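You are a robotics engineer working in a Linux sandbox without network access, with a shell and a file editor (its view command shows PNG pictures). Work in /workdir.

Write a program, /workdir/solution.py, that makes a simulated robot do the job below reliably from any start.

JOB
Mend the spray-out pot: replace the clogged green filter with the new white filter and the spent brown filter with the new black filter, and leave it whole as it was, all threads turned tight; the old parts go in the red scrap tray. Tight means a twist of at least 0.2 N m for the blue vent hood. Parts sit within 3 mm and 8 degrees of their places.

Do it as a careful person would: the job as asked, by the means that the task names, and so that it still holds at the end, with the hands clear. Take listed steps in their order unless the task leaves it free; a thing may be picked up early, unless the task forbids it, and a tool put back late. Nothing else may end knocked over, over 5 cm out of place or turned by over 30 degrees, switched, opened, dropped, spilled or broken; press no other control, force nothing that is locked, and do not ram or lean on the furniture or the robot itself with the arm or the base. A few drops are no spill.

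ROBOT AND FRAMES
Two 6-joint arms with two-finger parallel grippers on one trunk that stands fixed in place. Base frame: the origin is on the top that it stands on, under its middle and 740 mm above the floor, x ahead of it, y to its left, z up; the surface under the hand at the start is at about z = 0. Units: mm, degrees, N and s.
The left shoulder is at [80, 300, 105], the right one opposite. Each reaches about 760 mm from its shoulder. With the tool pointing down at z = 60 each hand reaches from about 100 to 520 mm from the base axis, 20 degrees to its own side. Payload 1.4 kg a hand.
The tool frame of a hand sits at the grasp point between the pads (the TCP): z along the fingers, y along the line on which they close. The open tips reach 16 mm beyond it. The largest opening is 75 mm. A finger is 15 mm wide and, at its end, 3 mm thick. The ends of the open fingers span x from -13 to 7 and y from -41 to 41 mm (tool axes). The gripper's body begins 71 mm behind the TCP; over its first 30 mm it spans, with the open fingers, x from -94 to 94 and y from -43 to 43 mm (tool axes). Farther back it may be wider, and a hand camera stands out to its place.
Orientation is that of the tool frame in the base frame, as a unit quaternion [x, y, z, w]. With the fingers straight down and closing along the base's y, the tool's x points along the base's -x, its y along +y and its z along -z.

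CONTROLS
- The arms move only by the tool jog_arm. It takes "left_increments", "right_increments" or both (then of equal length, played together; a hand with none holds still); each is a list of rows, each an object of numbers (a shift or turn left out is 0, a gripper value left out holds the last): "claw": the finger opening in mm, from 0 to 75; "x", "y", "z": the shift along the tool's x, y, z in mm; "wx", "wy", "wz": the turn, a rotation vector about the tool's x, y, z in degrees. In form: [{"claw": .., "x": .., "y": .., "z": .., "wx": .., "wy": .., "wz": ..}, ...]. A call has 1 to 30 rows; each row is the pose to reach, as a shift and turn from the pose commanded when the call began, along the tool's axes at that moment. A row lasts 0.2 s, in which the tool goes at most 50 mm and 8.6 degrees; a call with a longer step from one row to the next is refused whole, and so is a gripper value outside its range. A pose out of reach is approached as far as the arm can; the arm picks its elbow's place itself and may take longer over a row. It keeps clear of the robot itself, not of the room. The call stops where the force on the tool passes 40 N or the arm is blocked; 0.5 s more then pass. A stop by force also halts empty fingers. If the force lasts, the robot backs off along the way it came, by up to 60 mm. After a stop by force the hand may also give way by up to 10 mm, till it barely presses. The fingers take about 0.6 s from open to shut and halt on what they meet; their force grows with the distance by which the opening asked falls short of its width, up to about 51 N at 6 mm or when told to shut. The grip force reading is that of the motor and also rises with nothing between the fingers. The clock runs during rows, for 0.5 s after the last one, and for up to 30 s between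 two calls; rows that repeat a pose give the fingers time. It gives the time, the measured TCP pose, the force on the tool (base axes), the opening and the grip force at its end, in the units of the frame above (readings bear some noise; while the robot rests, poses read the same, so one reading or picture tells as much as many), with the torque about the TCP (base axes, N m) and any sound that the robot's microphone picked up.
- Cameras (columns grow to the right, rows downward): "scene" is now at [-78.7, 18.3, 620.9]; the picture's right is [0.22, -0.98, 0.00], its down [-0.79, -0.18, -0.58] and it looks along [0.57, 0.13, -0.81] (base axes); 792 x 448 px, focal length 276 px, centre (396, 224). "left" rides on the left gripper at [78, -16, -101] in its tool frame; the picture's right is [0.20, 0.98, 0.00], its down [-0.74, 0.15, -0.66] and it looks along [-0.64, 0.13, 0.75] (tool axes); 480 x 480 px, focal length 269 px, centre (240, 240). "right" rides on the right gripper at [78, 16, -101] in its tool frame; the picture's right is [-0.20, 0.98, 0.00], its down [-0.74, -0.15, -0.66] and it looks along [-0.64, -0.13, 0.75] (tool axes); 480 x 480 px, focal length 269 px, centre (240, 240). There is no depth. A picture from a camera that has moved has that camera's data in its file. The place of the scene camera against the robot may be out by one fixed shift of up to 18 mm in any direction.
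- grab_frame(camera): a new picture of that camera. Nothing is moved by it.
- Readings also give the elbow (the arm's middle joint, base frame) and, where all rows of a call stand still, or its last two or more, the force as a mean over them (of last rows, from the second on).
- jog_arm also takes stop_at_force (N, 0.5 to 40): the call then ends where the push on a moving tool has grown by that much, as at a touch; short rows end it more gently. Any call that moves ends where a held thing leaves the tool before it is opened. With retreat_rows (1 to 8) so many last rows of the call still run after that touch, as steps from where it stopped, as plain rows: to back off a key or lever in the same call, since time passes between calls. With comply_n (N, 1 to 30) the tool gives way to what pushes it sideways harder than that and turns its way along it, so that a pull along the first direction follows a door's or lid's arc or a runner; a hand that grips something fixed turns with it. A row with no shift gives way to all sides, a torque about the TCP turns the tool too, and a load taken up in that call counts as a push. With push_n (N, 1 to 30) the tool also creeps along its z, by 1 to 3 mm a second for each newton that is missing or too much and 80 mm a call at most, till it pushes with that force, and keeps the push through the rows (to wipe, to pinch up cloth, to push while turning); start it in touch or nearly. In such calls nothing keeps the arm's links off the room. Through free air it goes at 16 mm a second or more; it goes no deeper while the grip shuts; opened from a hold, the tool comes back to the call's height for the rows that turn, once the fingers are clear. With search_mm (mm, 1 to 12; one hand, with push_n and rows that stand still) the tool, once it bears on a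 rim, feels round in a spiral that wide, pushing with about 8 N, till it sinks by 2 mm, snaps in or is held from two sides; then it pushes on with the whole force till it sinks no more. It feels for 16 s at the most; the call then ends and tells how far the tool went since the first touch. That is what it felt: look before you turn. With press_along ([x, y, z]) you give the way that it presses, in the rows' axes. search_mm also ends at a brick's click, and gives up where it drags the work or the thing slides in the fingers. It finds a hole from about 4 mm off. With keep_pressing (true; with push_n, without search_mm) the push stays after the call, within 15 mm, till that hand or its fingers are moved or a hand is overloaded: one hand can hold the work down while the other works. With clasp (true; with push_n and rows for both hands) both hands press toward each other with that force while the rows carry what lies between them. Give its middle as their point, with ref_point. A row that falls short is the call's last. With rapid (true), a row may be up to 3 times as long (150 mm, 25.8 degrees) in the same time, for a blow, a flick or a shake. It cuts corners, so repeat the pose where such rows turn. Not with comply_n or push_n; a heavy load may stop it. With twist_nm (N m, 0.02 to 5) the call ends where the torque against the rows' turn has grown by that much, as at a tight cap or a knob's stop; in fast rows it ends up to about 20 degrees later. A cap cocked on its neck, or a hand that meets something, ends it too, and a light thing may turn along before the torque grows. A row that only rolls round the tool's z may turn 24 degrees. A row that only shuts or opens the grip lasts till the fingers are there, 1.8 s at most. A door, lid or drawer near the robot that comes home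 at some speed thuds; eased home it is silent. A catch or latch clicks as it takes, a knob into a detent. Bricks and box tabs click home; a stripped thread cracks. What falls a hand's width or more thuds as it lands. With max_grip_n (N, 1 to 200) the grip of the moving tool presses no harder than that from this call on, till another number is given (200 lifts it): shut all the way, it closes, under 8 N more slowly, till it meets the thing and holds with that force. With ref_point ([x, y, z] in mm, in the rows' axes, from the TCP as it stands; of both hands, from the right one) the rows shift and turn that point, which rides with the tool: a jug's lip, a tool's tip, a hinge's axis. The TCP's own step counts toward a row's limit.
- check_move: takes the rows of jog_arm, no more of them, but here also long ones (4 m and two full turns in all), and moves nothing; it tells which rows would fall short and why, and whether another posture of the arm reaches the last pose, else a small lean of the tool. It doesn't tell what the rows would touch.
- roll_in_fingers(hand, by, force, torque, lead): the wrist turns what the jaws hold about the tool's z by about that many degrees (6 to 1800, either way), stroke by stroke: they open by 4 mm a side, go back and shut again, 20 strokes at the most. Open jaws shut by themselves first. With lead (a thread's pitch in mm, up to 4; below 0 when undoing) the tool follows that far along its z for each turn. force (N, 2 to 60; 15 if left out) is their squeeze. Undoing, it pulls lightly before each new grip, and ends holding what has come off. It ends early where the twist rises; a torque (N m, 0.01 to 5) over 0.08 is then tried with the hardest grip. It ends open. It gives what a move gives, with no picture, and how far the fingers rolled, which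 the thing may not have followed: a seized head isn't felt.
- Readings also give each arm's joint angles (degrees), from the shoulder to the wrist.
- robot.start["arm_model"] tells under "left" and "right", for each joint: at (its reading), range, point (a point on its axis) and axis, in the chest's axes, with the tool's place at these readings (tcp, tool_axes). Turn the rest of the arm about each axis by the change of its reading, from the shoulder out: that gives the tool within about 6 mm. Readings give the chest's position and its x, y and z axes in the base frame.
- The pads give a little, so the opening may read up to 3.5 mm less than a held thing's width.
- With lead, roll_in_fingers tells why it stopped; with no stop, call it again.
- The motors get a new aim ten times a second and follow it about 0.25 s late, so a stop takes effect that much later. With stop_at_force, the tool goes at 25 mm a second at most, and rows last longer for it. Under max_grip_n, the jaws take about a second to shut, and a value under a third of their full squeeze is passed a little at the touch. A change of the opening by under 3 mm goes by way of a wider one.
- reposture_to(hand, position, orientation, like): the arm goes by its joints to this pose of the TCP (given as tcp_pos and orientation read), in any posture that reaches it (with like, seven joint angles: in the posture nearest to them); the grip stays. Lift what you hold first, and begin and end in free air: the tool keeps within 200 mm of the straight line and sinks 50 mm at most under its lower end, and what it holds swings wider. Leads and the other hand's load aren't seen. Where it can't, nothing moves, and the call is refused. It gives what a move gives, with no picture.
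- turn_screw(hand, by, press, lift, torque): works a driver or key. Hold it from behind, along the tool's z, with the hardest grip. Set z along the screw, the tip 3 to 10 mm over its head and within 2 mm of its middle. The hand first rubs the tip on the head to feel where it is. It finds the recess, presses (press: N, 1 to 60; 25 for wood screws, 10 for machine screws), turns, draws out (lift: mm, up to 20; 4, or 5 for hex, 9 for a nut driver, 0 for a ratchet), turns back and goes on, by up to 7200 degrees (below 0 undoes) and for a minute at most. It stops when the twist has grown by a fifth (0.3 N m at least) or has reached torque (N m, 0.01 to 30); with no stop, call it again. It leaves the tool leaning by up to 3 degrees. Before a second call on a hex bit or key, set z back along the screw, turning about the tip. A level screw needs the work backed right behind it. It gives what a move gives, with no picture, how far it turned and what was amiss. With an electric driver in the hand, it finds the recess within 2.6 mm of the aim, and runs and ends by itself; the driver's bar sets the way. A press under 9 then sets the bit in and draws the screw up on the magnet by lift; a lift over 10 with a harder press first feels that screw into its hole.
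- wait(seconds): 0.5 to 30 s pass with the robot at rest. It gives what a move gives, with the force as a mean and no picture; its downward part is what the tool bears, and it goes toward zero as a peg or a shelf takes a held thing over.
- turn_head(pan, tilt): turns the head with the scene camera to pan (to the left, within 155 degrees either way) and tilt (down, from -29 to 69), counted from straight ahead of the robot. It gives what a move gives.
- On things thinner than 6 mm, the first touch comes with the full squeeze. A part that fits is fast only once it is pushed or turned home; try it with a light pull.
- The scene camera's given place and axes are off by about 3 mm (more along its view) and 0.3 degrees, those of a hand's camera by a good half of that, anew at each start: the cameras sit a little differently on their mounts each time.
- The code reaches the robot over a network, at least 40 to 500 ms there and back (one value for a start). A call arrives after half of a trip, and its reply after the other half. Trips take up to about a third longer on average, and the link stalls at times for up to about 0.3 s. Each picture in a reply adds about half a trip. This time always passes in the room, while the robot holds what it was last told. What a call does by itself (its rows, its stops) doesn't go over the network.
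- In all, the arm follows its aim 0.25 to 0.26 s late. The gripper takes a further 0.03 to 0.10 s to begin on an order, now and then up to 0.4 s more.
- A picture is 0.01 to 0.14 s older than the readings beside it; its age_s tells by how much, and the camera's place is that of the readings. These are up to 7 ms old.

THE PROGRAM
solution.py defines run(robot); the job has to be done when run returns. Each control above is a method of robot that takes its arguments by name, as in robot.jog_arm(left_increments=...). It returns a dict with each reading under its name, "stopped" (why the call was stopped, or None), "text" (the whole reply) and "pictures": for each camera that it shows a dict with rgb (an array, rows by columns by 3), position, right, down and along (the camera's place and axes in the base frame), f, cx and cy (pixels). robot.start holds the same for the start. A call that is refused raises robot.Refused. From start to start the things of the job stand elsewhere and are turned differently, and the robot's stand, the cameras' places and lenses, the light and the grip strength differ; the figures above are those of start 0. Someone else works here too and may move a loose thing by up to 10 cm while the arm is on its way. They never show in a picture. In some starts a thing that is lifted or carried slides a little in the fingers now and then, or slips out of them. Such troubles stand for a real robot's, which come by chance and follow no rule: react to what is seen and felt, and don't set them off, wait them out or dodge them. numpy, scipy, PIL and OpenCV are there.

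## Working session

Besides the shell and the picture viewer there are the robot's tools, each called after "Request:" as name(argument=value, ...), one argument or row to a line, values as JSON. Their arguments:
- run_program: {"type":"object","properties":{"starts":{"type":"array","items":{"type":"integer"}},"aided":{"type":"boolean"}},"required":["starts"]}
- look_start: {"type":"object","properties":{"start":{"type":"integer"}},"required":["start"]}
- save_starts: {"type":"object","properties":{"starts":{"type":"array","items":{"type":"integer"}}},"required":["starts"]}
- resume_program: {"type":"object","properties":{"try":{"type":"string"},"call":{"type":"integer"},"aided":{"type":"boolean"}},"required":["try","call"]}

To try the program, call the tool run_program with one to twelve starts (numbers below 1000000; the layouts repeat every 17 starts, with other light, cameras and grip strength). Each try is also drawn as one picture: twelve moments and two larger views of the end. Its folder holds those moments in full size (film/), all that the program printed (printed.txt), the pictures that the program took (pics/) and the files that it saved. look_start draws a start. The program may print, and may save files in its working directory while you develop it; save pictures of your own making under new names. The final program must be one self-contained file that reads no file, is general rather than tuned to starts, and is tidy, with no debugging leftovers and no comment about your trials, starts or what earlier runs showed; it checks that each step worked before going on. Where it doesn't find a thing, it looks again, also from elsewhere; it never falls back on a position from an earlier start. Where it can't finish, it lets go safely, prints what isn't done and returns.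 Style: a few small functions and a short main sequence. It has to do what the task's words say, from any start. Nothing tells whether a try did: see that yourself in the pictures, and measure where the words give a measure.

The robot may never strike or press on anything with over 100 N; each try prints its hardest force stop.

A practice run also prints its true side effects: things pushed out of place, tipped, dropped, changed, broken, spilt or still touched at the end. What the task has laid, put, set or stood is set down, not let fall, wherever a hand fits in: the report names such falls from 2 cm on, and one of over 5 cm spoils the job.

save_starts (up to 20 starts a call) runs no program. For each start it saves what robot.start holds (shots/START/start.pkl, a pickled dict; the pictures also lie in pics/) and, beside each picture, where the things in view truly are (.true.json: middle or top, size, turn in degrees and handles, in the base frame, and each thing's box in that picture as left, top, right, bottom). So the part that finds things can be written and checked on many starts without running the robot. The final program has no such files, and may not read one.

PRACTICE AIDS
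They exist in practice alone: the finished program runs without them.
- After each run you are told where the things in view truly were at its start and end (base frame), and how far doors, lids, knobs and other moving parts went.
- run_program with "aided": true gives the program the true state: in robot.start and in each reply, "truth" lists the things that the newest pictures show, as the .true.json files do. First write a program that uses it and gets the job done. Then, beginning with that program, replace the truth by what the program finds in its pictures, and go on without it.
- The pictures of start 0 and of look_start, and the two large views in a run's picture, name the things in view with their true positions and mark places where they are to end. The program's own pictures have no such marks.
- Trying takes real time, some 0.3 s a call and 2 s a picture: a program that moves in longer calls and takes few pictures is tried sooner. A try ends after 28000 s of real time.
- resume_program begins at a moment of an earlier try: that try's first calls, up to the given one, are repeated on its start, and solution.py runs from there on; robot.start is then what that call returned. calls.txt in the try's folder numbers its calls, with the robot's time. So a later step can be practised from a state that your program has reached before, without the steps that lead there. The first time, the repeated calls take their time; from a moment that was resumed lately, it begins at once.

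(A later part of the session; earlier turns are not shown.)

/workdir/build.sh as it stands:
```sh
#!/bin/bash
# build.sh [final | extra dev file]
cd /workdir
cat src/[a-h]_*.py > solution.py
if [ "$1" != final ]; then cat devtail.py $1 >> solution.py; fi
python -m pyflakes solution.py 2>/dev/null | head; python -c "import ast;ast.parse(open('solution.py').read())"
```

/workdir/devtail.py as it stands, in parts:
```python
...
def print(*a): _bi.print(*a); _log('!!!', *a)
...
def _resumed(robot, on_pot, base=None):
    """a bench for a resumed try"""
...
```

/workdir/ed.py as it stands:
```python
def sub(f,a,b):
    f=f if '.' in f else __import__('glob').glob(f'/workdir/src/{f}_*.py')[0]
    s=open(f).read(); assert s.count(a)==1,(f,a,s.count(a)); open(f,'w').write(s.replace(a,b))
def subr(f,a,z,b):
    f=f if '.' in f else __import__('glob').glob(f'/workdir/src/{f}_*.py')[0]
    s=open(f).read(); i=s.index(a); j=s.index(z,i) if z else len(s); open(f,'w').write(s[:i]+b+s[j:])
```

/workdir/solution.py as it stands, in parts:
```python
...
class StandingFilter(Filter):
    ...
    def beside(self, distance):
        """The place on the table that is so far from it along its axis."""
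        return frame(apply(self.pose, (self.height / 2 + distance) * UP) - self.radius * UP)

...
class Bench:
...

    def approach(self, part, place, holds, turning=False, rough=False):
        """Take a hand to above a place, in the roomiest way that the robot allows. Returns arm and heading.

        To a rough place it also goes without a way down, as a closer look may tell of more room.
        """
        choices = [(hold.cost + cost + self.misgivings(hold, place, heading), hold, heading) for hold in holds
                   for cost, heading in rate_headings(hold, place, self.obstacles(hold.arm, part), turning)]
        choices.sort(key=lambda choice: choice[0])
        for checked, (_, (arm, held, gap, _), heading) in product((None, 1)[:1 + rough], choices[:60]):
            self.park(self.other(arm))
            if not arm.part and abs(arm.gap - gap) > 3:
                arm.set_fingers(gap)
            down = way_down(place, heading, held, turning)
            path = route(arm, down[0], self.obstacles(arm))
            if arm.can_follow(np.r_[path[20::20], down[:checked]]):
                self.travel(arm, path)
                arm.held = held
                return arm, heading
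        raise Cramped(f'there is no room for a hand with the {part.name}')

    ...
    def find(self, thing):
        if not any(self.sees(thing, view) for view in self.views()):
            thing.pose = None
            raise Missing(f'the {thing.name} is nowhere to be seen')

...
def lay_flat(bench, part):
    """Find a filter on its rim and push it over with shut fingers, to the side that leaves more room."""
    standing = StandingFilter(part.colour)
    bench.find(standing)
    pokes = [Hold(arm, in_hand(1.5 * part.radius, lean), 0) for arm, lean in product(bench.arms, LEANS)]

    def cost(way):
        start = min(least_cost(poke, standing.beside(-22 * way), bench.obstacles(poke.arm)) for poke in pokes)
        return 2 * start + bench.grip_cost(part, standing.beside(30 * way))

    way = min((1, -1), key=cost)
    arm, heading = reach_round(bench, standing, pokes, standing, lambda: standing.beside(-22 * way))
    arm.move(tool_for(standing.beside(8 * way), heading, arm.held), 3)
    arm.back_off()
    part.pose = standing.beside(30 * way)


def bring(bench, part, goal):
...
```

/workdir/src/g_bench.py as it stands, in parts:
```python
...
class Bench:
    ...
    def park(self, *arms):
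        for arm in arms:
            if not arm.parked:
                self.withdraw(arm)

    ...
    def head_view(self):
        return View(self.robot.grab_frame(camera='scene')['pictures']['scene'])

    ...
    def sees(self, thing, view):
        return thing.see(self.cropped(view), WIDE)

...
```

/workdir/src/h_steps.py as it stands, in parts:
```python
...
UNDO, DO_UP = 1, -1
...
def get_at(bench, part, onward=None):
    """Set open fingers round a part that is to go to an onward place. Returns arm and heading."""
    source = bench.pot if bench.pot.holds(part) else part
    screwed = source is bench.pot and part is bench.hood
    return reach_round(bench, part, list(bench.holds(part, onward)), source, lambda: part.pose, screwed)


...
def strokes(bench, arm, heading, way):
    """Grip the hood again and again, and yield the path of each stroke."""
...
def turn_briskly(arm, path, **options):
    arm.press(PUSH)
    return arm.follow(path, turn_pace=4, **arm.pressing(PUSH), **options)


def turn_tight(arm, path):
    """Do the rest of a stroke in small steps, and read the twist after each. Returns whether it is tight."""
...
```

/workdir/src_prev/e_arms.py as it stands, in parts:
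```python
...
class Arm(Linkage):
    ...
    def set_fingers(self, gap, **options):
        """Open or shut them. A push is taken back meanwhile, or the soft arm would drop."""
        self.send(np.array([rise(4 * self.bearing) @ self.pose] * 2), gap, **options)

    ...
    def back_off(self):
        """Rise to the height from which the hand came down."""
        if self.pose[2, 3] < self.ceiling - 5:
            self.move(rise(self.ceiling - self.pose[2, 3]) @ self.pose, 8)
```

```bash
cd /workdir; python - <<'E'
from ed import *
sub('h',"""    part.pose = standing.beside(30 * way)
""","""    part.pose = standing.beside(30 * way)
    bench.find(part)
""")
E
./build.sh final; cp solution.py final_v2.py; diff final_v1.py final_v2.py; awk 'length>125' solution.py | wc -l
```

```text
26a27,30
> class Missing(Trouble):
>     """A thing is not to be seen."""
> 
> 
433a438,473
> class StandingFilter(Filter):
>     """A filter that has fallen and stands on its rim. Its shape holds for the face that is turned to the camera."""
>     likely, sure = 0.4, 0.55
>     flip = rise(Filter.height) @ spin(180, LEFT)
>     postures = frame(turn=90 * circle(24)) @ rise(-Filter.height / 2)
> 
>     def beside(self, distance):
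>         """The place on the table that is so far from it along its axis."""
>         return frame(apply(self.pose, (self.height / 2 + distance) * UP) - self.radius * UP)
> 
>     def faces(self, view, pose):
>         return apply(inv(pose), view.pose[:3, 3])[2] > self.height / 2
> 
>     def colouring(self, view):
>         light, _, blue = np.moveaxis(view.tones, -1, 0)
>         return {'white': 3 * light, 'black': -light}.get(self.colour, -2 * blue).clip(0, 1.2)
> 
>     def has_colour(self, view, pose):
>         """The colour has to end with the filter on nearly all sides."""
>         middle, colouring = pose @ rise(self.height / 2), self.colouring(view)
>         square_on = upright(middle[:3, 3], view.pose[:3, 3] - middle[:3, 3])
>         inside = np.median(view.at(colouring, apply(middle, 15.5 * circle(24))))
>         around = np.quantile(view.at(colouring, apply(square_on, 30 * circle(24))), 0.8)
>         return abs(pose[2, 2]) < 0.3 and inside > around + 0.25
> 
>     def near(self, view, pose, radius):
>         flip = frame() if self.faces(view, pose) else self.flip
>         match, found = super().near(view, pose @ flip, radius)
>         return match, found @ flip
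> 
>     def anywhere(self, view):
>         middles = patches(view, self.colouring(view), self.radius, band(0, 12), band(30, 38), 0.2, 12)
>         return [search(view, self.shape, [pose for pose in middle @ self.postures if self.faces(view, pose)], 15, self.spread)
>                 for middle in middles]
> 
> 
980c1020
<             raise Trouble(f'the {thing.name} is nowhere to be seen')
---
>             raise Missing(f'the {thing.name} is nowhere to be seen')
1305a1346,1363
> def lay_flat(bench, part):
>     """Find a filter on its rim and push it over with shut fingers, to the side that leaves more room."""
>     standing = StandingFilter(part.colour)
>     bench.find(standing)
>     pokes = [Hold(arm, in_hand(1.5 * part.radius, lean), 0) for arm, lean in product(bench.arms, LEANS)]
> 
>     def cost(way):
>         start = min(least_cost(poke, standing.beside(-22 * way), bench.obstacles(poke.arm)) for poke in pokes)
>         return 2 * start + bench.grip_cost(part, standing.beside(30 * way))
> 
>     way = min((1, -1), key=cost)
>     arm, heading = reach_round(bench, standing, pokes, standing, lambda: standing.beside(-22 * way))
>     arm.move(tool_for(standing.beside(8 * way), heading, arm.held), 3)
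>     arm.back_off()
>     part.pose = standing.beside(30 * way)
>     bench.find(part)
> 
> 
1308c1366,1370
<     bench.locate(part, goal)
---
>     bench.locate(goal)
>     try:
>         bench.locate(part)
>     except Missing:
>         lay_flat(bench, part)
1
```

Request:
run_program(
  starts=[1021,1022,1023,1024,1025,1026,1027,1028,1036,1053,1030,1031],
)

```text
start 1021: the program ran to its end; ended at 580 s after 303 calls; force stops 0; side effects: none; picture: runs/049_start1021/film.png
truly, at the start (base frame, mm): spray-out pot middle [317.0, 22.0, 71.0], turned -51.0 degrees; white filter middle [408.0, 273.0, 8.0], turned 105.0 degrees; black filter middle [368.0, 372.0, 8.0], turned 111.0 degrees; blue vent hood middle [341.0, -6.0, 121.0], turned -51.0 degrees; scrap tray top [286.0, -233.0, 4.0], turned -107.0 degrees; red scrap tray middle [286.0, -233.0, 11.0], turned -107.0 degrees; filter board middle [282.0, 234.0, 7.0], turned -90.0 degrees; spray-out pot leaflet middle [548.0, 23.0, 133.0], turned -90.0 degrees
truly, at the end (base frame, mm): spray-out pot middle [318.0, 22.0, 71.0], turned -51.0 degrees; blue vent hood middle [341.0, -7.0, 121.0], turned 138.0 degrees; clogged green filter middle [277.0, -269.0, 12.0], turned -71.0 degrees; spent brown filter middle [301.0, -199.0, 12.0], turned -62.0 degrees; scrap tray top [286.0, -233.0, 4.0], turned -107.0 degrees; filter board middle [282.0, 234.0, 7.0], turned -90.0 degrees; red scrap tray middle [286.0, -233.0, 11.0], turned -107.0 degrees; red bead middle [318.0, -458.0, 7.0], turned -89.0 degrees; spray-out pot leaflet middle [548.0, 23.0, 133.0], turned -90.0 degrees
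The pot is mended.

start 1022: the program ran to its end; ended at 586 s after 316 calls; force stops 0; side effects: none; picture: runs/049_start1022/film.png
truly, at the start (base frame, mm): spray-out pot middle [146.0, 151.0, 71.0], turned -165.0 degrees; white filter middle [372.0, 370.0, 8.0], turned 135.0 degrees; black filter middle [259.0, 294.0, 17.0], turned 165.0 degrees; blue vent hood middle [110.0, 141.0, 121.0], turned -165.0 degrees; scrap tray top [169.0, -66.0, 4.0], turned -58.0 degrees; red bead middle [268.0, -308.0, 7.0], turned -89.0 degrees; filter board middle [204.0, 353.0, 7.0], turned -87.0 degrees; spray-out pot leaflet middle [476.0, 53.0, 133.0], turned -100.0 degrees; red scrap tray middle [169.0, -66.0, 11.0], turned -58.0 degrees
truly, at the end (base frame, mm): spray-out pot middle [145.0, 148.0, 71.0], turned -167.0 degrees; blue vent hood middle [109.0, 140.0, 121.0], turned -12.0 degrees; clogged green filter middle [149.0, -36.0, 12.0], turned -121.0 degrees; spent brown filter middle [191.0, -96.0, 12.0], turned -127.0 degrees; scrap tray top [169.0, -66.0, 4.0], turned -58.0 degrees; red bead middle [268.0, -308.0, 7.0], turned -89.0 degrees; filter board middle [204.0, 353.0, 7.0], turned -87.0 degrees; red scrap tray middle [169.0, -66.0, 11.0], turned -58.0 degrees; spray-out pot leaflet middle [476.0, 53.0, 133.0], turned -100.0 degrees
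The pot is mended.

start 1023: the program ran to its end; ended at 576 s after 302 calls; force stops 0; side effects: none; picture: runs/049_start1023/film.png
truly, at the start (base frame, mm): spray-out pot middle [192.0, -27.0, 71.0], turned -117.0 degrees; white filter middle [302.0, 336.0, 15.0], turned 109.0 degrees; black filter middle [337.0, 82.0, 8.0], turned 98.0 degrees; blue vent hood middle [175.0, -61.0, 121.0], turned -117.0 degrees; scrap tray top [236.0, -279.0, 4.0], turned -119.0 degrees; filter board middle [343.0, 243.0, 7.0], turned -110.0 degrees; red scrap tray middle [236.0, -279.0, 11.0], turned -119.0 degrees; red bead middle [318.0, -458.0, 7.0], turned -89.0 degrees; spray-out pot leaflet middle [540.0, -119.0, 133.0], turned -88.0 degrees
truly, at the end (base frame, mm): spray-out pot middle [193.0, -29.0, 71.0], turned -119.0 degrees; blue vent hood middle [175.0, -62.0, 121.0], turned 18.0 degrees; clogged green filter middle [218.0, -317.0, 12.0], turned -128.0 degrees; spent brown filter middle [255.0, -248.0, 12.0], turned -126.0 degrees; scrap tray top [236.0, -279.0, 4.0], turned -119.0 degrees; red scrap tray middle [236.0, -279.0, 11.0], turned -119.0 degrees; filter board middle [343.0, 243.0, 7.0], turned -110.0 degrees; red bead middle [318.0, -458.0, 7.0], turned -89.0 degrees; spray-out pot leaflet middle [540.0, -119.0, 133.0], turned -88.0 degrees; brass key peg middle [-42.0, -118.0, 11.0], turned -89.0 degrees
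The pot is mended.

start 1024: the program ran to its end; ended at 712 s after 473 calls; force stops 0; side effects: none; picture: runs/049_start1024/film.png
truly, at the start (base frame, mm): spray-out pot middle [338.0, -11.0, 71.0], turned -93.0 degrees; white filter middle [220.0, -6.0, 8.0], turned 33.0 degrees; black filter middle [272.0, 343.0, 8.0], turned 1.0 degrees; blue vent hood middle [337.0, -48.0, 121.0], turned -93.0 degrees; scrap tray top [289.0, -247.0, 4.0], turned -86.0 degrees; red scrap tray middle [289.0, -247.0, 11.0], turned -86.0 degrees; filter board middle [301.0, 190.0, 7.0], turned -91.0 degrees; spray-out pot leaflet middle [582.0, -57.0, 133.0], turned -89.0 degrees
truly, at the end (base frame, mm): spray-out pot middle [340.0, -12.0, 71.0], turned -92.0 degrees; white filter middle [338.0, -49.0, 114.0], turned -2.0 degrees; black filter middle [338.0, -49.0, 130.0], turned -133.0 degrees; blue vent hood middle [338.0, -49.0, 121.0], turned -29.0 degrees; clogged green filter middle [286.0, -208.0, 12.0], turned -86.0 degrees; spent brown filter middle [292.0, -289.0, 12.0], turned -177.0 degrees; scrap tray top [289.0, -247.0, 4.0], turned -86.0 degrees; red scrap tray middle [289.0, -247.0, 11.0], turned -86.0 degrees; filter board middle [301.0, 190.0, 7.0], turned -91.0 degrees; red bead middle [318.0, -508.0, 7.0], turned -89.0 degrees; spray-out pot leaflet middle [582.0, -57.0, 133.0], turned -89.0 degrees
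The pot is mended.

start 1025: the program ran to its end; ended at 662 s after 316 calls; force stops 0; side effects: none; picture: runs/049_start1025/film.png
truly, at the start (base frame, mm): spray-out pot middle [368.0, -50.0, 71.0], turned -86.0 degrees; white filter middle [180.0, 22.0, 8.0], turned 131.0 degrees; black filter middle [382.0, 321.0, 8.0], turned 94.0 degrees; blue vent hood middle [371.0, -87.0, 121.0], turned -86.0 degrees; scrap tray top [249.0, -275.0, 4.0], turned -84.0 degrees; red scrap tray middle [249.0, -275.0, 11.0], turned -84.0 degrees; filter board middle [215.0, 265.0, 7.0], turned -78.0 degrees; spray-out pot leaflet middle [574.0, 14.0, 133.0], turned -88.0 degrees
truly, at the end (base frame, mm): spray-out pot middle [371.0, -49.0, 71.0], turned -88.0 degrees; white filter middle [372.0, -86.0, 114.0], turned 93.0 degrees; black filter middle [372.0, -85.0, 130.0], turned 40.0 degrees; blue vent hood middle [372.0, -86.0, 121.0], turned 32.0 degrees; clogged green filter middle [242.0, -235.0, 12.0], turned -58.0 degrees; spent brown filter middle [251.0, -318.0, 12.0], turned -153.0 degrees; scrap tray top [249.0, -275.0, 4.0], turned -84.0 degrees; red scrap tray middle [249.0, -275.0, 11.0], turned -84.0 degrees; filter board middle [215.0, 265.0, 7.0], turned -78.0 degrees; red bead middle [318.0, -458.0, 7.0], turned -89.0 degrees; brass key peg middle [-42.0, -118.0, 11.0], turned -89.0 degrees; spray-out pot leaflet middle [574.0, 14.0, 133.0], turned -88.0 degrees
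The pot is mended.

start 1026: the program ran to its end; ended at 647 s after 310 calls; force stops 0; side effects: none; picture: runs/049_start1026/film.png
truly, at the start (base frame, mm): spray-out pot middle [202.0, -85.0, 71.0], turned -80.0 degrees; white filter middle [199.0, 104.0, 13.0], turned -82.0 degrees; black filter middle [340.0, 14.0, 8.0], turned 60.0 degrees; blue vent hood middle [208.0, -122.0, 121.0], turned -80.0 degrees; scrap tray top [266.0, -305.0, 4.0], turned -60.0 degrees; red scrap tray middle [266.0, -305.0, 11.0], turned -60.0 degrees; filter board middle [233.0, 200.0, 7.0], turned -102.0 degrees; spray-out pot leaflet middle [521.0, -38.0, 133.0], turned -86.0 degrees
truly, at the end (base frame, mm): spray-out pot middle [202.0, -86.0, 71.0], turned -80.0 degrees; white filter middle [208.0, -123.0, 114.0], turned -51.0 degrees; blue vent hood middle [208.0, -122.0, 121.0], turned 73.0 degrees; clogged green filter middle [245.0, -274.0, 12.0], turned -153.0 degrees; spent brown filter middle [287.0, -342.0, 12.0], turned -154.0 degrees; scrap tray top [266.0, -305.0, 4.0], turned -60.0 degrees; red scrap tray middle [266.0, -305.0, 11.0], turned -60.0 degrees; filter board middle [233.0, 200.0, 7.0], turned -102.0 degrees; red bead middle [268.0, -508.0, 7.0], turned -89.0 degrees; spray-out pot leaflet middle [521.0, -38.0, 133.0], turned -86.0 degrees
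The pot is mended.

start 1027: the program ran to its end; ended at 611 s after 327 calls; force stops 0; side effects: none; picture: runs/049_start1027/film.png
truly, at the start (base frame, mm): spray-out pot middle [241.0, 29.0, 71.0], turned -87.0 degrees; white filter middle [274.0, 327.0, 14.0], turned -180.0 degrees; black filter middle [375.0, 272.0, 8.0], turned -38.0 degrees; blue vent hood middle [243.0, -8.0, 121.0], turned -87.0 degrees; scrap tray top [277.0, -256.0, 4.0], turned -101.0 degrees; red scrap tray middle [277.0, -256.0, 11.0], turned -101.0 degrees; filter board middle [241.0, 226.0, 7.0], turned -84.0 degrees; spray-out pot leaflet middle [562.0, 36.0, 133.0], turned -92.0 degrees
truly, at the end (base frame, mm): spray-out pot middle [242.0, 30.0, 71.0], turned -87.0 degrees; white filter middle [244.0, -7.0, 114.0], turned 35.0 degrees; black filter middle [244.0, -8.0, 130.0], turned -94.0 degrees; blue vent hood middle [243.0, -7.0, 121.0], turned 5.0 degrees; clogged green filter middle [267.0, -298.0, 12.0], turned -103.0 degrees; spent brown filter middle [284.0, -223.0, 12.0], turned -114.0 degrees; scrap tray top [277.0, -256.0, 4.0], turned -101.0 degrees; red scrap tray middle [277.0, -256.0, 11.0], turned -101.0 degrees; filter board middle [241.0, 226.0, 7.0], turned -84.0 degrees; red bead middle [318.0, -458.0, 7.0], turned -89.0 degrees; spray-out pot leaflet middle [562.0, 36.0, 133.0], turned -92.0 degrees; brass key peg middle [-42.0, -118.0, 11.0], turned -89.0 degrees
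The pot is mended.

start 1028: the program ran to its end; ended at 603 s after 306 calls; force stops 0; side effects: none; picture: runs/049_start1028/film.png
truly, at the start (base frame, mm): spray-out pot middle [253.0, -16.0, 71.0], turned -72.0 degrees; white filter middle [447.0, 363.0, 8.0], turned 13.0 degrees; black filter middle [212.0, 211.0, 14.0], turned 46.0 degrees; blue vent hood middle [264.0, -51.0, 121.0], turned -72.0 degrees; scrap tray top [241.0, -248.0, 4.0], turned -81.0 degrees; filter board middle [296.0, 224.0, 7.0], turned -106.0 degrees; red scrap tray middle [241.0, -248.0, 11.0], turned -81.0 degrees; red bead middle [318.0, -458.0, 7.0], turned -89.0 degrees; spray-out pot leaflet middle [543.0, -111.0, 133.0], turned -102.0 degrees
truly, at the end (base frame, mm): spray-out pot middle [253.0, -16.0, 71.0], turned -72.0 degrees; white filter middle [265.0, -52.0, 114.0], turned -44.0 degrees; black filter middle [264.0, -51.0, 130.0], turned 88.0 degrees; blue vent hood middle [264.0, -52.0, 121.0], turned 8.0 degrees; clogged green filter middle [234.0, -207.0, 12.0], turned -45.0 degrees; spent brown filter middle [249.0, -291.0, 12.0], turned -160.0 degrees; scrap tray top [241.0, -248.0, 4.0], turned -81.0 degrees; red scrap tray middle [241.0, -248.0, 11.0], turned -81.0 degrees; filter board middle [296.0, 224.0, 7.0], turned -106.0 degrees; red bead middle [318.0, -458.0, 7.0], turned -89.0 degrees; spray-out pot leaflet middle [543.0, -111.0, 133.0], turned -102.0 degrees
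The pot is mended.

start 1036: the program ran to its end; ended at 606 s after 347 calls; force stops 0; side effects: none; picture: runs/049_start1036/film.png
truly, at the start (base frame, mm): spray-out pot middle [248.0, -90.0, 71.0], turned -68.0 degrees; white filter middle [168.0, 70.0, 17.0], turned 128.0 degrees; black filter middle [127.0, 208.0, 13.0], turned -162.0 degrees; blue vent hood middle [262.0, -125.0, 121.0], turned -68.0 degrees; scrap tray top [413.0, -321.0, 4.0], turned -81.0 degrees; red scrap tray middle [413.0, -321.0, 11.0], turned -81.0 degrees; red bead middle [619.0, -382.0, 7.0], turned -44.0 degrees; spray-out pot leaflet middle [433.0, 71.0, 133.0], turned -37.0 degrees; filter board middle [103.0, 110.0, 7.0], turned -48.0 degrees
truly, at the end (base frame, mm): spray-out pot middle [248.0, -90.0, 71.0], turned -68.0 degrees; black filter middle [263.0, -124.0, 130.0], turned 111.0 degrees; blue vent hood middle [262.0, -125.0, 121.0], turned 60.0 degrees; clogged green filter middle [407.0, -284.0, 12.0], turned -154.0 degrees; spent brown filter middle [420.0, -355.0, 12.0], turned -150.0 degrees; scrap tray top [413.0, -321.0, 4.0], turned -81.0 degrees; red scrap tray middle [413.0, -321.0, 11.0], turned -81.0 degrees; spray-out pot leaflet middle [433.0, 71.0, 133.0], turned -37.0 degrees; filter board middle [103.0, 110.0, 7.0], turned -48.0 degrees; red bead middle [619.0, -382.0, 7.0], turned -44.0 degrees
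there is no room for a hand with the black filter
The pot is mended.

start 1053: the program ran to its end; ended at 653 s after 407 calls; force stops 0; side effects: none; picture: runs/049_start1053/film.png
truly, at the start (base frame, mm): spray-out pot middle [248.0, -90.0, 71.0], turned -68.0 degrees; white filter middle [168.0, 70.0, 17.0], turned 128.0 degrees; black filter middle [127.0, 208.0, 13.0], turned -162.0 degrees; blue vent hood middle [262.0, -125.0, 121.0], turned -68.0 degrees; scrap tray top [413.0, -321.0, 4.0], turned -81.0 degrees; red scrap tray middle [413.0, -321.0, 11.0], turned -81.0 degrees; red bead middle [619.0, -382.0, 7.0], turned -44.0 degrees; spray-out pot leaflet middle [435.0, 74.0, 133.0], turned -38.0 degrees; filter board middle [103.0, 110.0, 7.0], turned -48.0 degrees
truly, at the end (base frame, mm): spray-out pot middle [248.0, -90.0, 71.0], turned -68.0 degrees; white filter middle [261.0, -125.0, 114.0], turned 167.0 degrees; black filter middle [262.0, -125.0, 130.0], turned 109.0 degrees; blue vent hood middle [262.0, -125.0, 121.0], turned 66.0 degrees; clogged green filter middle [406.0, -284.0, 12.0], turned -155.0 degrees; spent brown filter middle [423.0, -356.0, 12.0], turned -152.0 degrees; scrap tray top [413.0, -321.0, 4.0], turned -81.0 degrees; red scrap tray middle [413.0, -321.0, 11.0], turned -81.0 degrees; spray-out pot leaflet middle [435.0, 74.0, 133.0], turned -38.0 degrees; filter board middle [103.0, 110.0, 7.0], turned -48.0 degrees; red bead middle [619.0, -382.0, 7.0], turned -44.0 degrees
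the white filter slipped out of the fingers
no hand can get at the black filter
The pot is mended.

start 1030: the program ran to its end; ended at 575 s after 331 calls; force stops 0; side effects: none; picture: runs/049_start1030/film.png
truly, at the start (base frame, mm): spray-out pot middle [323.0, -2.0, 71.0], turned -97.0 degrees; white filter middle [180.0, 211.0, 8.0], turned -132.0 degrees; black filter middle [364.0, 150.0, 15.0], turned 94.0 degrees; blue vent hood middle [318.0, -39.0, 121.0], turned -97.0 degrees; scrap tray top [311.0, -246.0, 4.0], turned -68.0 degrees; filter board middle [310.0, 239.0, 7.0], turned -94.0 degrees; red scrap tray middle [311.0, -246.0, 11.0], turned -68.0 degrees; red bead middle [318.0, -458.0, 7.0], turned -89.0 degrees; spray-out pot leaflet middle [530.0, -30.0, 133.0], turned -93.0 degrees
truly, at the end (base frame, mm): spray-out pot middle [323.0, -2.0, 71.0], turned -98.0 degrees; white filter middle [318.0, -38.0, 114.0], turned 165.0 degrees; black filter middle [319.0, -38.0, 130.0], turned 40.0 degrees; blue vent hood middle [318.0, -38.0, 121.0], turned 24.0 degrees; clogged green filter middle [298.0, -215.0, 12.0], turned -172.0 degrees; spent brown filter middle [329.0, -286.0, 12.0], turned -171.0 degrees; scrap tray top [311.0, -247.0, 4.0], turned -68.0 degrees; red scrap tray middle [311.0, -247.0, 11.0], turned -68.0 degrees; filter board middle [310.0, 239.0, 7.0], turned -94.0 degrees; red bead middle [318.0, -458.0, 7.0], turned -89.0 degrees; spray-out pot leaflet middle [530.0, -30.0, 133.0], turned -93.0 degrees; brass key peg middle [-42.0, -118.0, 11.0], turned -89.0 degrees
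there is no room for a hand with the black filter
The pot is mended.

start 1031: the program ran to its end; ended at 690 s after 352 calls; force stops 0; side effects: none; picture: runs/049_start1031/film.png
truly, at the start (base frame, mm): spray-out pot middle [190.0, -16.0, 71.0], turned -143.0 degrees; white filter middle [354.0, 174.0, 8.0], turned -3.0 degrees; black filter middle [164.0, 228.0, 17.0], turned 156.0 degrees; blue vent hood middle [160.0, -39.0, 121.0], turned -143.0 degrees; scrap tray top [226.0, -259.0, 4.0], turned -78.0 degrees; spray-out pot leaflet middle [498.0, -149.0, 133.0], turned -95.0 degrees; red scrap tray middle [226.0, -259.0, 11.0], turned -78.0 degrees; filter board middle [214.0, 195.0, 7.0], turned -93.0 degrees
truly, at the end (base frame, mm): spray-out pot middle [190.0, -17.0, 71.0], turned -144.0 degrees; blue vent hood middle [160.0, -39.0, 121.0], turned 88.0 degrees; clogged green filter middle [221.0, -224.0, 12.0], turned -138.0 degrees; spent brown filter middle [232.0, -298.0, 12.0], turned -89.0 degrees; scrap tray top [226.0, -259.0, 4.0], turned -78.0 degrees; red scrap tray middle [226.0, -259.0, 11.0], turned -78.0 degrees; filter board middle [214.0, 195.0, 7.0], turned -93.0 degrees; red bead middle [268.0, -508.0, 7.0], turned -89.0 degrees; spray-out pot leaflet middle [498.0, -149.0, 133.0], turned -95.0 degrees; brass key peg middle [-92.0, -168.0, 11.0], turned -89.0 degrees
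the brown filter slipped out of the fingers
The pot is mended.
```

```bash
cd /workdir; python - <<'E'
import glob,cv2,numpy as np
for d in sorted(glob.glob('runs/049_*')):
    c=[l.split() for l in open(d+'/calls.txt')]
    t=[float(x[1]) for x in c]; k=[x[3] for x in c]
    end=max(i for i in range(len(c)-6) if k[i]=='check_move')
    long=[i for i in range(end,len(c)) if k[i]=='jog_arm' and t[i]-t[i-1]>4.9 and k[i-1]==k[i-2]=='jog_arm' and k[i-3]=='grab_frame']
    tail=''.join('g' if x=='grab_frame' else 'j' for x in k[long[-1]+1:])
    print(d[-4:],'full strokes',len(long),tail,'check_moves',k.count('check_move'))
rows=[]
for s in (1021,1022,1023,1026,1036,1031):
    fs=[f for f in sorted(glob.glob(f'runs/049_start{s}/pics/*.png')) if 'scene' not in f]
    fs=fs[-28:-18]
    ims=[]
    for f in fs:
        im=cv2.resize(cv2.imread(f)[0:330,75:405],(150,150),interpolation=cv2.INTER_AREA); im=np.clip(im*1.4,0,255).astype(np.uint8)
        cv2.putText(im,f'{s} '+f.split('/')[-1][:5],(2,12),0,0.4,(0,255,255),1); ims.append(im)
    rows+= [np.hstack(ims)]
cv2.imwrite('pics/z.png',np.vstack(rows))
E
```

```text
1021 full strokes 8 jjjgjjjjjjjjgjjj check_moves 26
1022 full strokes 8 jjjgjjjjjjjjjgjjj check_moves 30
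1023 full strokes 8 jjjgjjjjjjjgjjj check_moves 26
1024 full strokes 2 jjjgjjjjjjjjjjjjjjjjjjjjjjjjjjjjjjjgjjjjjjjjjjjjjjjjjjjjjjjjjjjjjjjgjjjjjjjjjjjjjjjjjjjjjjjjjjjjjjjgjjjjjjjjjjjjjjjjjjjjjjjjjjjjjjjgjjjjjjjjjjjjjjjjjjjjjjjjjgjjj check_moves 26
1025 full strokes 8 jjjgjjjjjjjjjjjjgjjj check_moves 26
1026 full strokes 8 jjjgjjjjjjjjgjjj check_moves 28
1027 full strokes 7 jjjgjjjjjjjjjgjjj check_moves 26
1028 full strokes 8 jjjgjjjjjjjjjjjjgjjj check_moves 26
1030 full strokes 8 jjjgjjjjjjjjgjjj check_moves 31
1031 full strokes 8 jjjgjjjjjjjjgjjj check_moves 43
1036 full strokes 8 jjjgjjjjjjjjgjjj check_moves 33
1053 full strokes 8 jjjgjjjjjjjgjjj check_moves 62
```

View /workdir/pics/z.png

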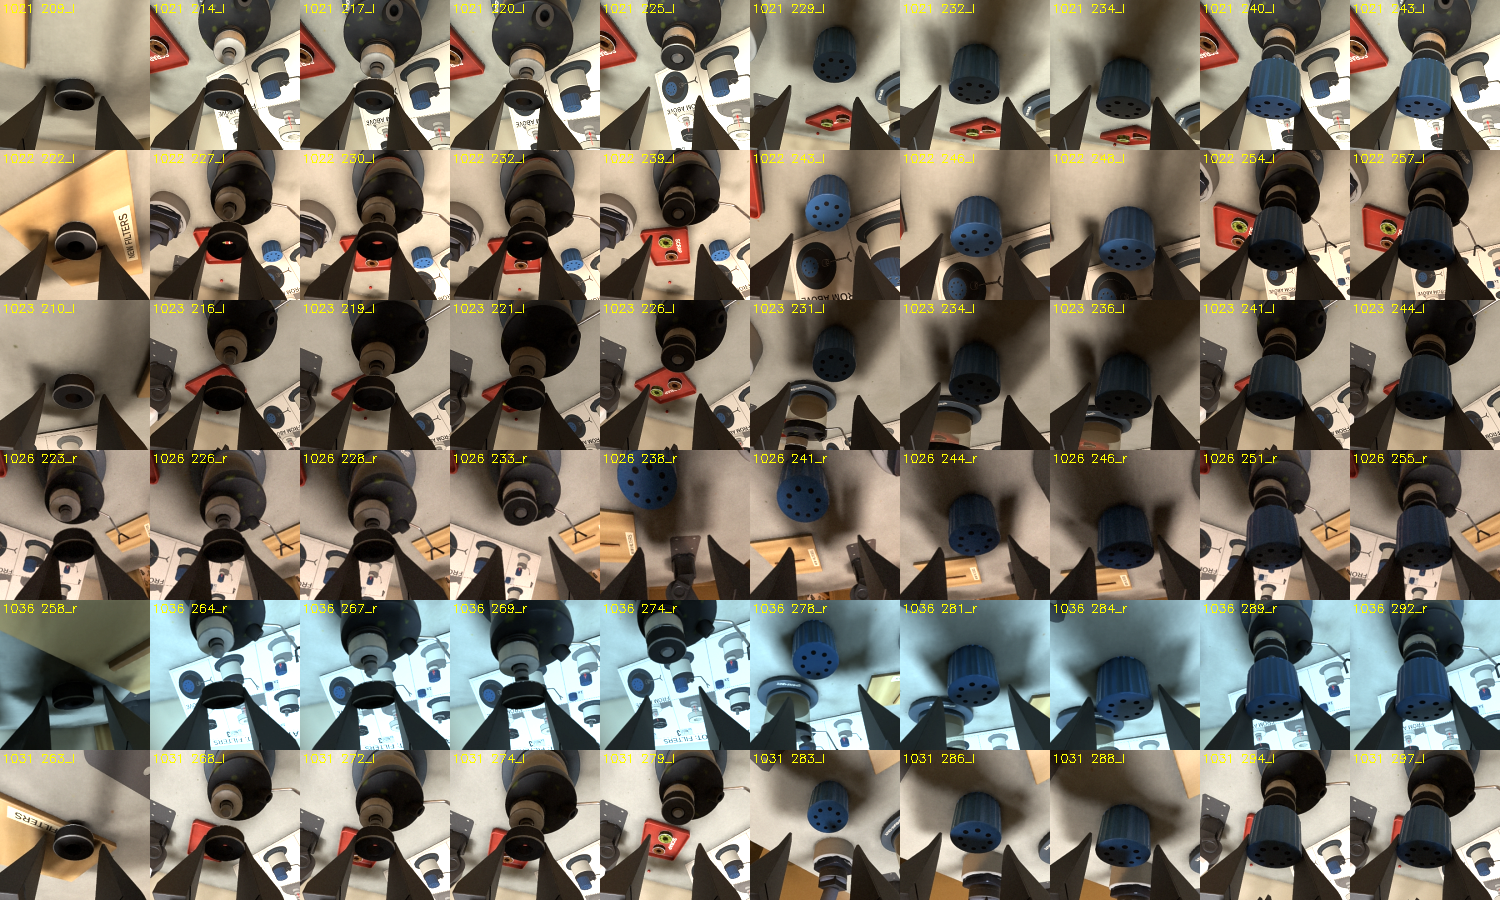

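```bash
cd /workdir; python - <<'E'
for s in (1024,1027,1025):
    c=[l.split() for l in open(f'runs/049_start{s}/calls.txt')]
    t=[float(x[1]) for x in c]; k=[x[3] for x in c]
    end=max(i for i in range(len(c)-6) if k[i]=='check_move')
    out=''
    for i in range(end+1,len(c)):
        out+= f'\n  g#{i+1} ' if k[i]=='grab_frame' else f'{t[i]-t[i-1]:.1f} '
    print(s,out)
E
```

```text
1024 1.4 
  g#224 1.4 
  g#226 1.3 
  g#228 2.4 
  g#230 3.9 
  g#232 1.0 
  g#234 1.7 1.6 6.8 1.0 3.9 0.8 
  g#241 1.0 
  g#243 1.8 1.6 1.1 1.6 1.3 1.2 1.2 1.4 1.2 1.2 1.2 1.1 1.2 1.2 1.2 1.3 1.2 1.1 1.2 1.2 1.2 1.2 1.2 1.2 1.1 1.2 1.2 1.2 1.0 3.9 0.8 
  g#275 0.9 
  g#277 1.8 1.5 1.0 1.6 1.2 1.2 1.2 1.2 1.1 1.2 1.2 1.2 1.2 1.2 1.2 1.1 1.2 1.2 1.2 1.2 1.2 1.2 1.2 1.2 1.2 1.1 1.2 1.2 1.0 3.6 0.8 
  g#309 2.0 1.6 8.0 1.0 3.8 0.9 
  g#316 1.8 1.5 1.2 1.5 1.2 1.2 1.2 1.2 1.2 1.2 1.2 1.1 1.2 1.2 1.2 1.2 1.2 1.1 1.2 1.2 1.2 1.2 1.2 1.2 1.2 1.2 1.2 1.1 1.0 3.9 0.8 
  g#348 1.7 1.6 1.1 1.5 1.3 1.1 1.2 1.2 1.2 1.2 1.2 1.2 1.1 1.2 1.2 1.2 1.1 1.2 1.2 1.2 1.2 1.2 1.1 1.2 1.2 1.2 1.2 1.2 0.9 3.6 0.8 
  g#380 1.9 1.6 1.1 1.6 1.2 1.2 1.2 1.1 1.2 1.3 1.2 1.2 1.1 1.2 1.2 1.2 1.2 1.2 1.2 1.2 1.2 1.1 1.2 1.2 1.2 1.2 1.2 1.1 1.0 3.8 0.8 
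  g#412 1.9 1.5 1.1 1.6 1.2 1.2 1.2 1.2 1.2 1.2 1.1 1.2 1.2 1.2 1.2 1.2 1.2 1.1 1.3 1.1 1.2 1.2 1.2 1.2 1.2 1.2 1.2 1.1 1.0 3.8 0.8 
  g#444 1.8 1.6 1.2 1.1 1.2 1.2 1.2 1.2 1.2 1.2 1.2 1.2 1.2 1.2 1.1 1.2 1.2 1.2 1.2 1.1 1.2 1.2 1.2 1.0 1.8 
  g#470 2.8 1.0 2.5 
1027 1.6 
  g#223 1.5 
  g#225 1.3 
  g#227 2.5 
  g#229 3.9 
  g#231 1.2 
  g#233 1.9 1.7 5.3 1.1 3.9 1.0 
  g#240 1.1 
  g#242 1.9 1.7 7.4 1.0 3.8 0.9 
  g#249 2.1 1.7 1.7 1.7 1.3 1.3 1.3 1.4 1.4 1.2 1.4 1.3 1.3 1.3 1.4 1.2 1.4 1.2 1.3 1.3 1.4 1.3 1.4 1.3 1.4 1.3 1.1 3.7 1.0 
  g#279 1.9 1.7 6.9 1.1 3.7 0.9 
  g#286 1.9 1.7 7.0 1.1 3.7 0.9 
  g#293 2.1 1.7 8.1 1.1 3.8 1.0 
  g#300 2.0 1.7 7.7 1.2 3.7 0.9 
  g#307 1.9 1.7 7.5 1.1 3.7 1.1 
  g#314 2.0 1.7 1.3 1.3 1.3 1.3 1.3 1.1 1.8 
  g#324 3.0 1.1 3.1 
1025 1.7 
  g#230 1.9 
  g#232 1.9 
  g#234 2.9 
  g#236 4.5 
  g#238 1.5 
  g#240 2.1 1.9 6.0 1.3 4.1 1.2 
  g#247 1.5 
  g#249 2.3 1.9 5.5 1.3 4.1 1.3 
  g#256 2.1 1.9 5.7 1.3 4.2 1.1 
  g#263 1.4 
  g#265 2.1 1.9 5.6 1.4 4.2 1.1 
  g#272 2.1 1.9 5.5 1.3 4.1 1.2 
  g#279 2.2 2.0 5.5 1.3 4.2 1.2 
  g#286 2.0 2.0 5.9 1.3 4.1 1.2 
  g#293 2.1 1.9 5.5 1.4 4.1 1.3 
  g#300 2.2 1.9 1.5 1.5 1.7 1.6 1.4 1.6 1.5 1.5 1.3 1.5 
  g#313 3.3 1.3 2.9 
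```

```bash
cd /workdir; cat > exp15.py <<'E'
def dev_run(robot):
    b=_resumed(robot,['white','black','hood'])
    def truth(tag,arm):
        arm.view(); t=_N['truth']; print(tag,'hood',t['blue vent hood']['centre'],t['blue vent hood']['yaw'],'pot',t['spray-out pot']['yaw'])
    view=b.head_view()
    for th in (b.leaflet,b.pot,b.tray): b.sees(th,view)
    b.park(*b.arms)
    arm,heading=get_at(b,b.hood); truth('before',arm)
    paths=strokes(b,arm,heading,DO_UP)
    print(turn_tight(arm,next(paths))); truth('after',arm)
    arm.set_fingers(75); arm.back_off()
    arm,heading=get_at(b,b.hood)
    paths=strokes(b,arm,heading,UNDO)
    for _ in range(2): turn_briskly(arm,next(paths)); truth('undone',arm)
    arm.set_fingers(75); arm.back_off()
    arm,heading=get_at(b,b.hood)
    paths=strokes(b,arm,heading,DO_UP)
    for _ in range(3):
        r=turn_tight(arm,next(paths)); truth(f'slow {r}',arm)
        if r: break
    arm.set_fingers(75); arm.back_off()
E
./build.sh exp15.py
```

```text
(no output)
```

Request:
resume_program(
  try="049_start1024",
  call=473,
  aided=true,
)

```text
start 1024: the program ran to its end; ended at 905 s after 147 calls; force stops 0; side effects: none; picture: runs/050_start1024/film.png
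truly, at the start (base frame, mm): spray-out pot middle [338.0, -11.0, 71.0], turned -93.0 degrees; white filter middle [220.0, -6.0, 8.0], turned 33.0 degrees; black filter middle [272.0, 343.0, 8.0], turned 1.0 degrees; blue vent hood middle [337.0, -48.0, 121.0], turned -93.0 degrees; scrap tray top [289.0, -247.0, 4.0], turned -86.0 degrees; red scrap tray middle [289.0, -247.0, 11.0], turned -86.0 degrees; filter board middle [301.0, 190.0, 7.0], turned -91.0 degrees; spray-out pot leaflet middle [582.0, -57.0, 133.0], turned -89.0 degrees
truly, at the end (base frame, mm): spray-out pot middle [340.0, -12.0, 71.0], turned -91.0 degrees; blue vent hood middle [339.0, -49.0, 121.0], turned -28.0 degrees; clogged green filter middle [286.0, -208.0, 12.0], turned -86.0 degrees; spent brown filter middle [292.0, -289.0, 12.0], turned -177.0 degrees; scrap tray top [289.0, -247.0, 4.0], turned -86.0 degrees; filter board middle [301.0, 190.0, 7.0], turned -91.0 degrees; spray-out pot leaflet middle [582.0, -57.0, 133.0], turned -89.0 degrees; red scrap tray middle [289.0, -247.0, 11.0], turned -86.0 degrees
before hood [338.0, -49.0, 121.0] -29.0 pot -92.0
True
after hood [338.0, -49.0, 121.0] -29.0 pot -92.0
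undone hood [339.0, -49.0, 122.0] 61.0 pot -91.0
undone hood [339.0, -49.0, 123.0] 150.0 pot -91.0
slow False hood [339.0, -49.0, 122.0] 61.0 pot -91.0
slow False hood [339.0, -49.0, 121.0] -25.0 pot -91.0
slow True hood [339.0, -49.0, 121.0] -28.0 pot -91.0
```

```bash
cd /workdir; cp final_v2.py solution.py; R=$(ls runs | tail -1); grep -E "approach|!!!|n3 claw=None \{'push_n': 13" runs/$R/log.txt | sed -E 's/.*T\[[^,]*, [^,]*, ([^]]*)\].*/\1/' | tr '\n' ' ' | sed 's/!!!/\n!!!/g; s/approach/\napproach/g'
```

```text
   
approach right lean 20 side 0 heading 42 rel 0 to [335.1 -53.8 102.9] 
!!! before hood [338.0, -49.0, 121.0] -29.0 pot -92.0 0.76 
!!! True 
!!! after hood [338.0, -49.0, 121.0] -29.0 pot -92.0    
approach right lean 20 side 0 heading 41 rel 0 to [343.2 -56.1  98.1] 
!!! undone hood [339.0, -49.0, 122.0] 61.0 pot -91.0 
!!! undone hood [339.0, -49.0, 123.0] 150.0 pot -91.0    
approach right lean 20 side 0 heading 41 rel 0 to [348.2 -52.4  99.6] 0.07 0.06 0.06 0.11 0.08 0.12 0.04 0.05 0.06 0.08 0.06 0.08 0.07 0.06 0.06 0.05 0.07 0.06 0.07 0.12 0.08 0.12 0.04 0.06 0.09 
!!! slow False hood [339.0, -49.0, 122.0] 61.0 pot -91.0 0.05 0.04 0.03 0.0 0.06 0.04 0.13 0.09 0.09 0.1 0.04 0.09 0.09 0.04 0.08 0.06 0.08 0.07 0.17 0.11 0.23 0.27 0.32 0.36 0.35 
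!!! slow False hood [339.0, -49.0, 121.0] -25.0 pot -91.0 0.23 0.74 
!!! slow True hood [339.0, -49.0, 121.0] -28.0 pot -91.0 
```

```bash
cd /workdir; cmp solution.py runs/049_start1021/solution.py && echo same; grep -c "DEV TAIL" solution.py
```

```text
same
0
```

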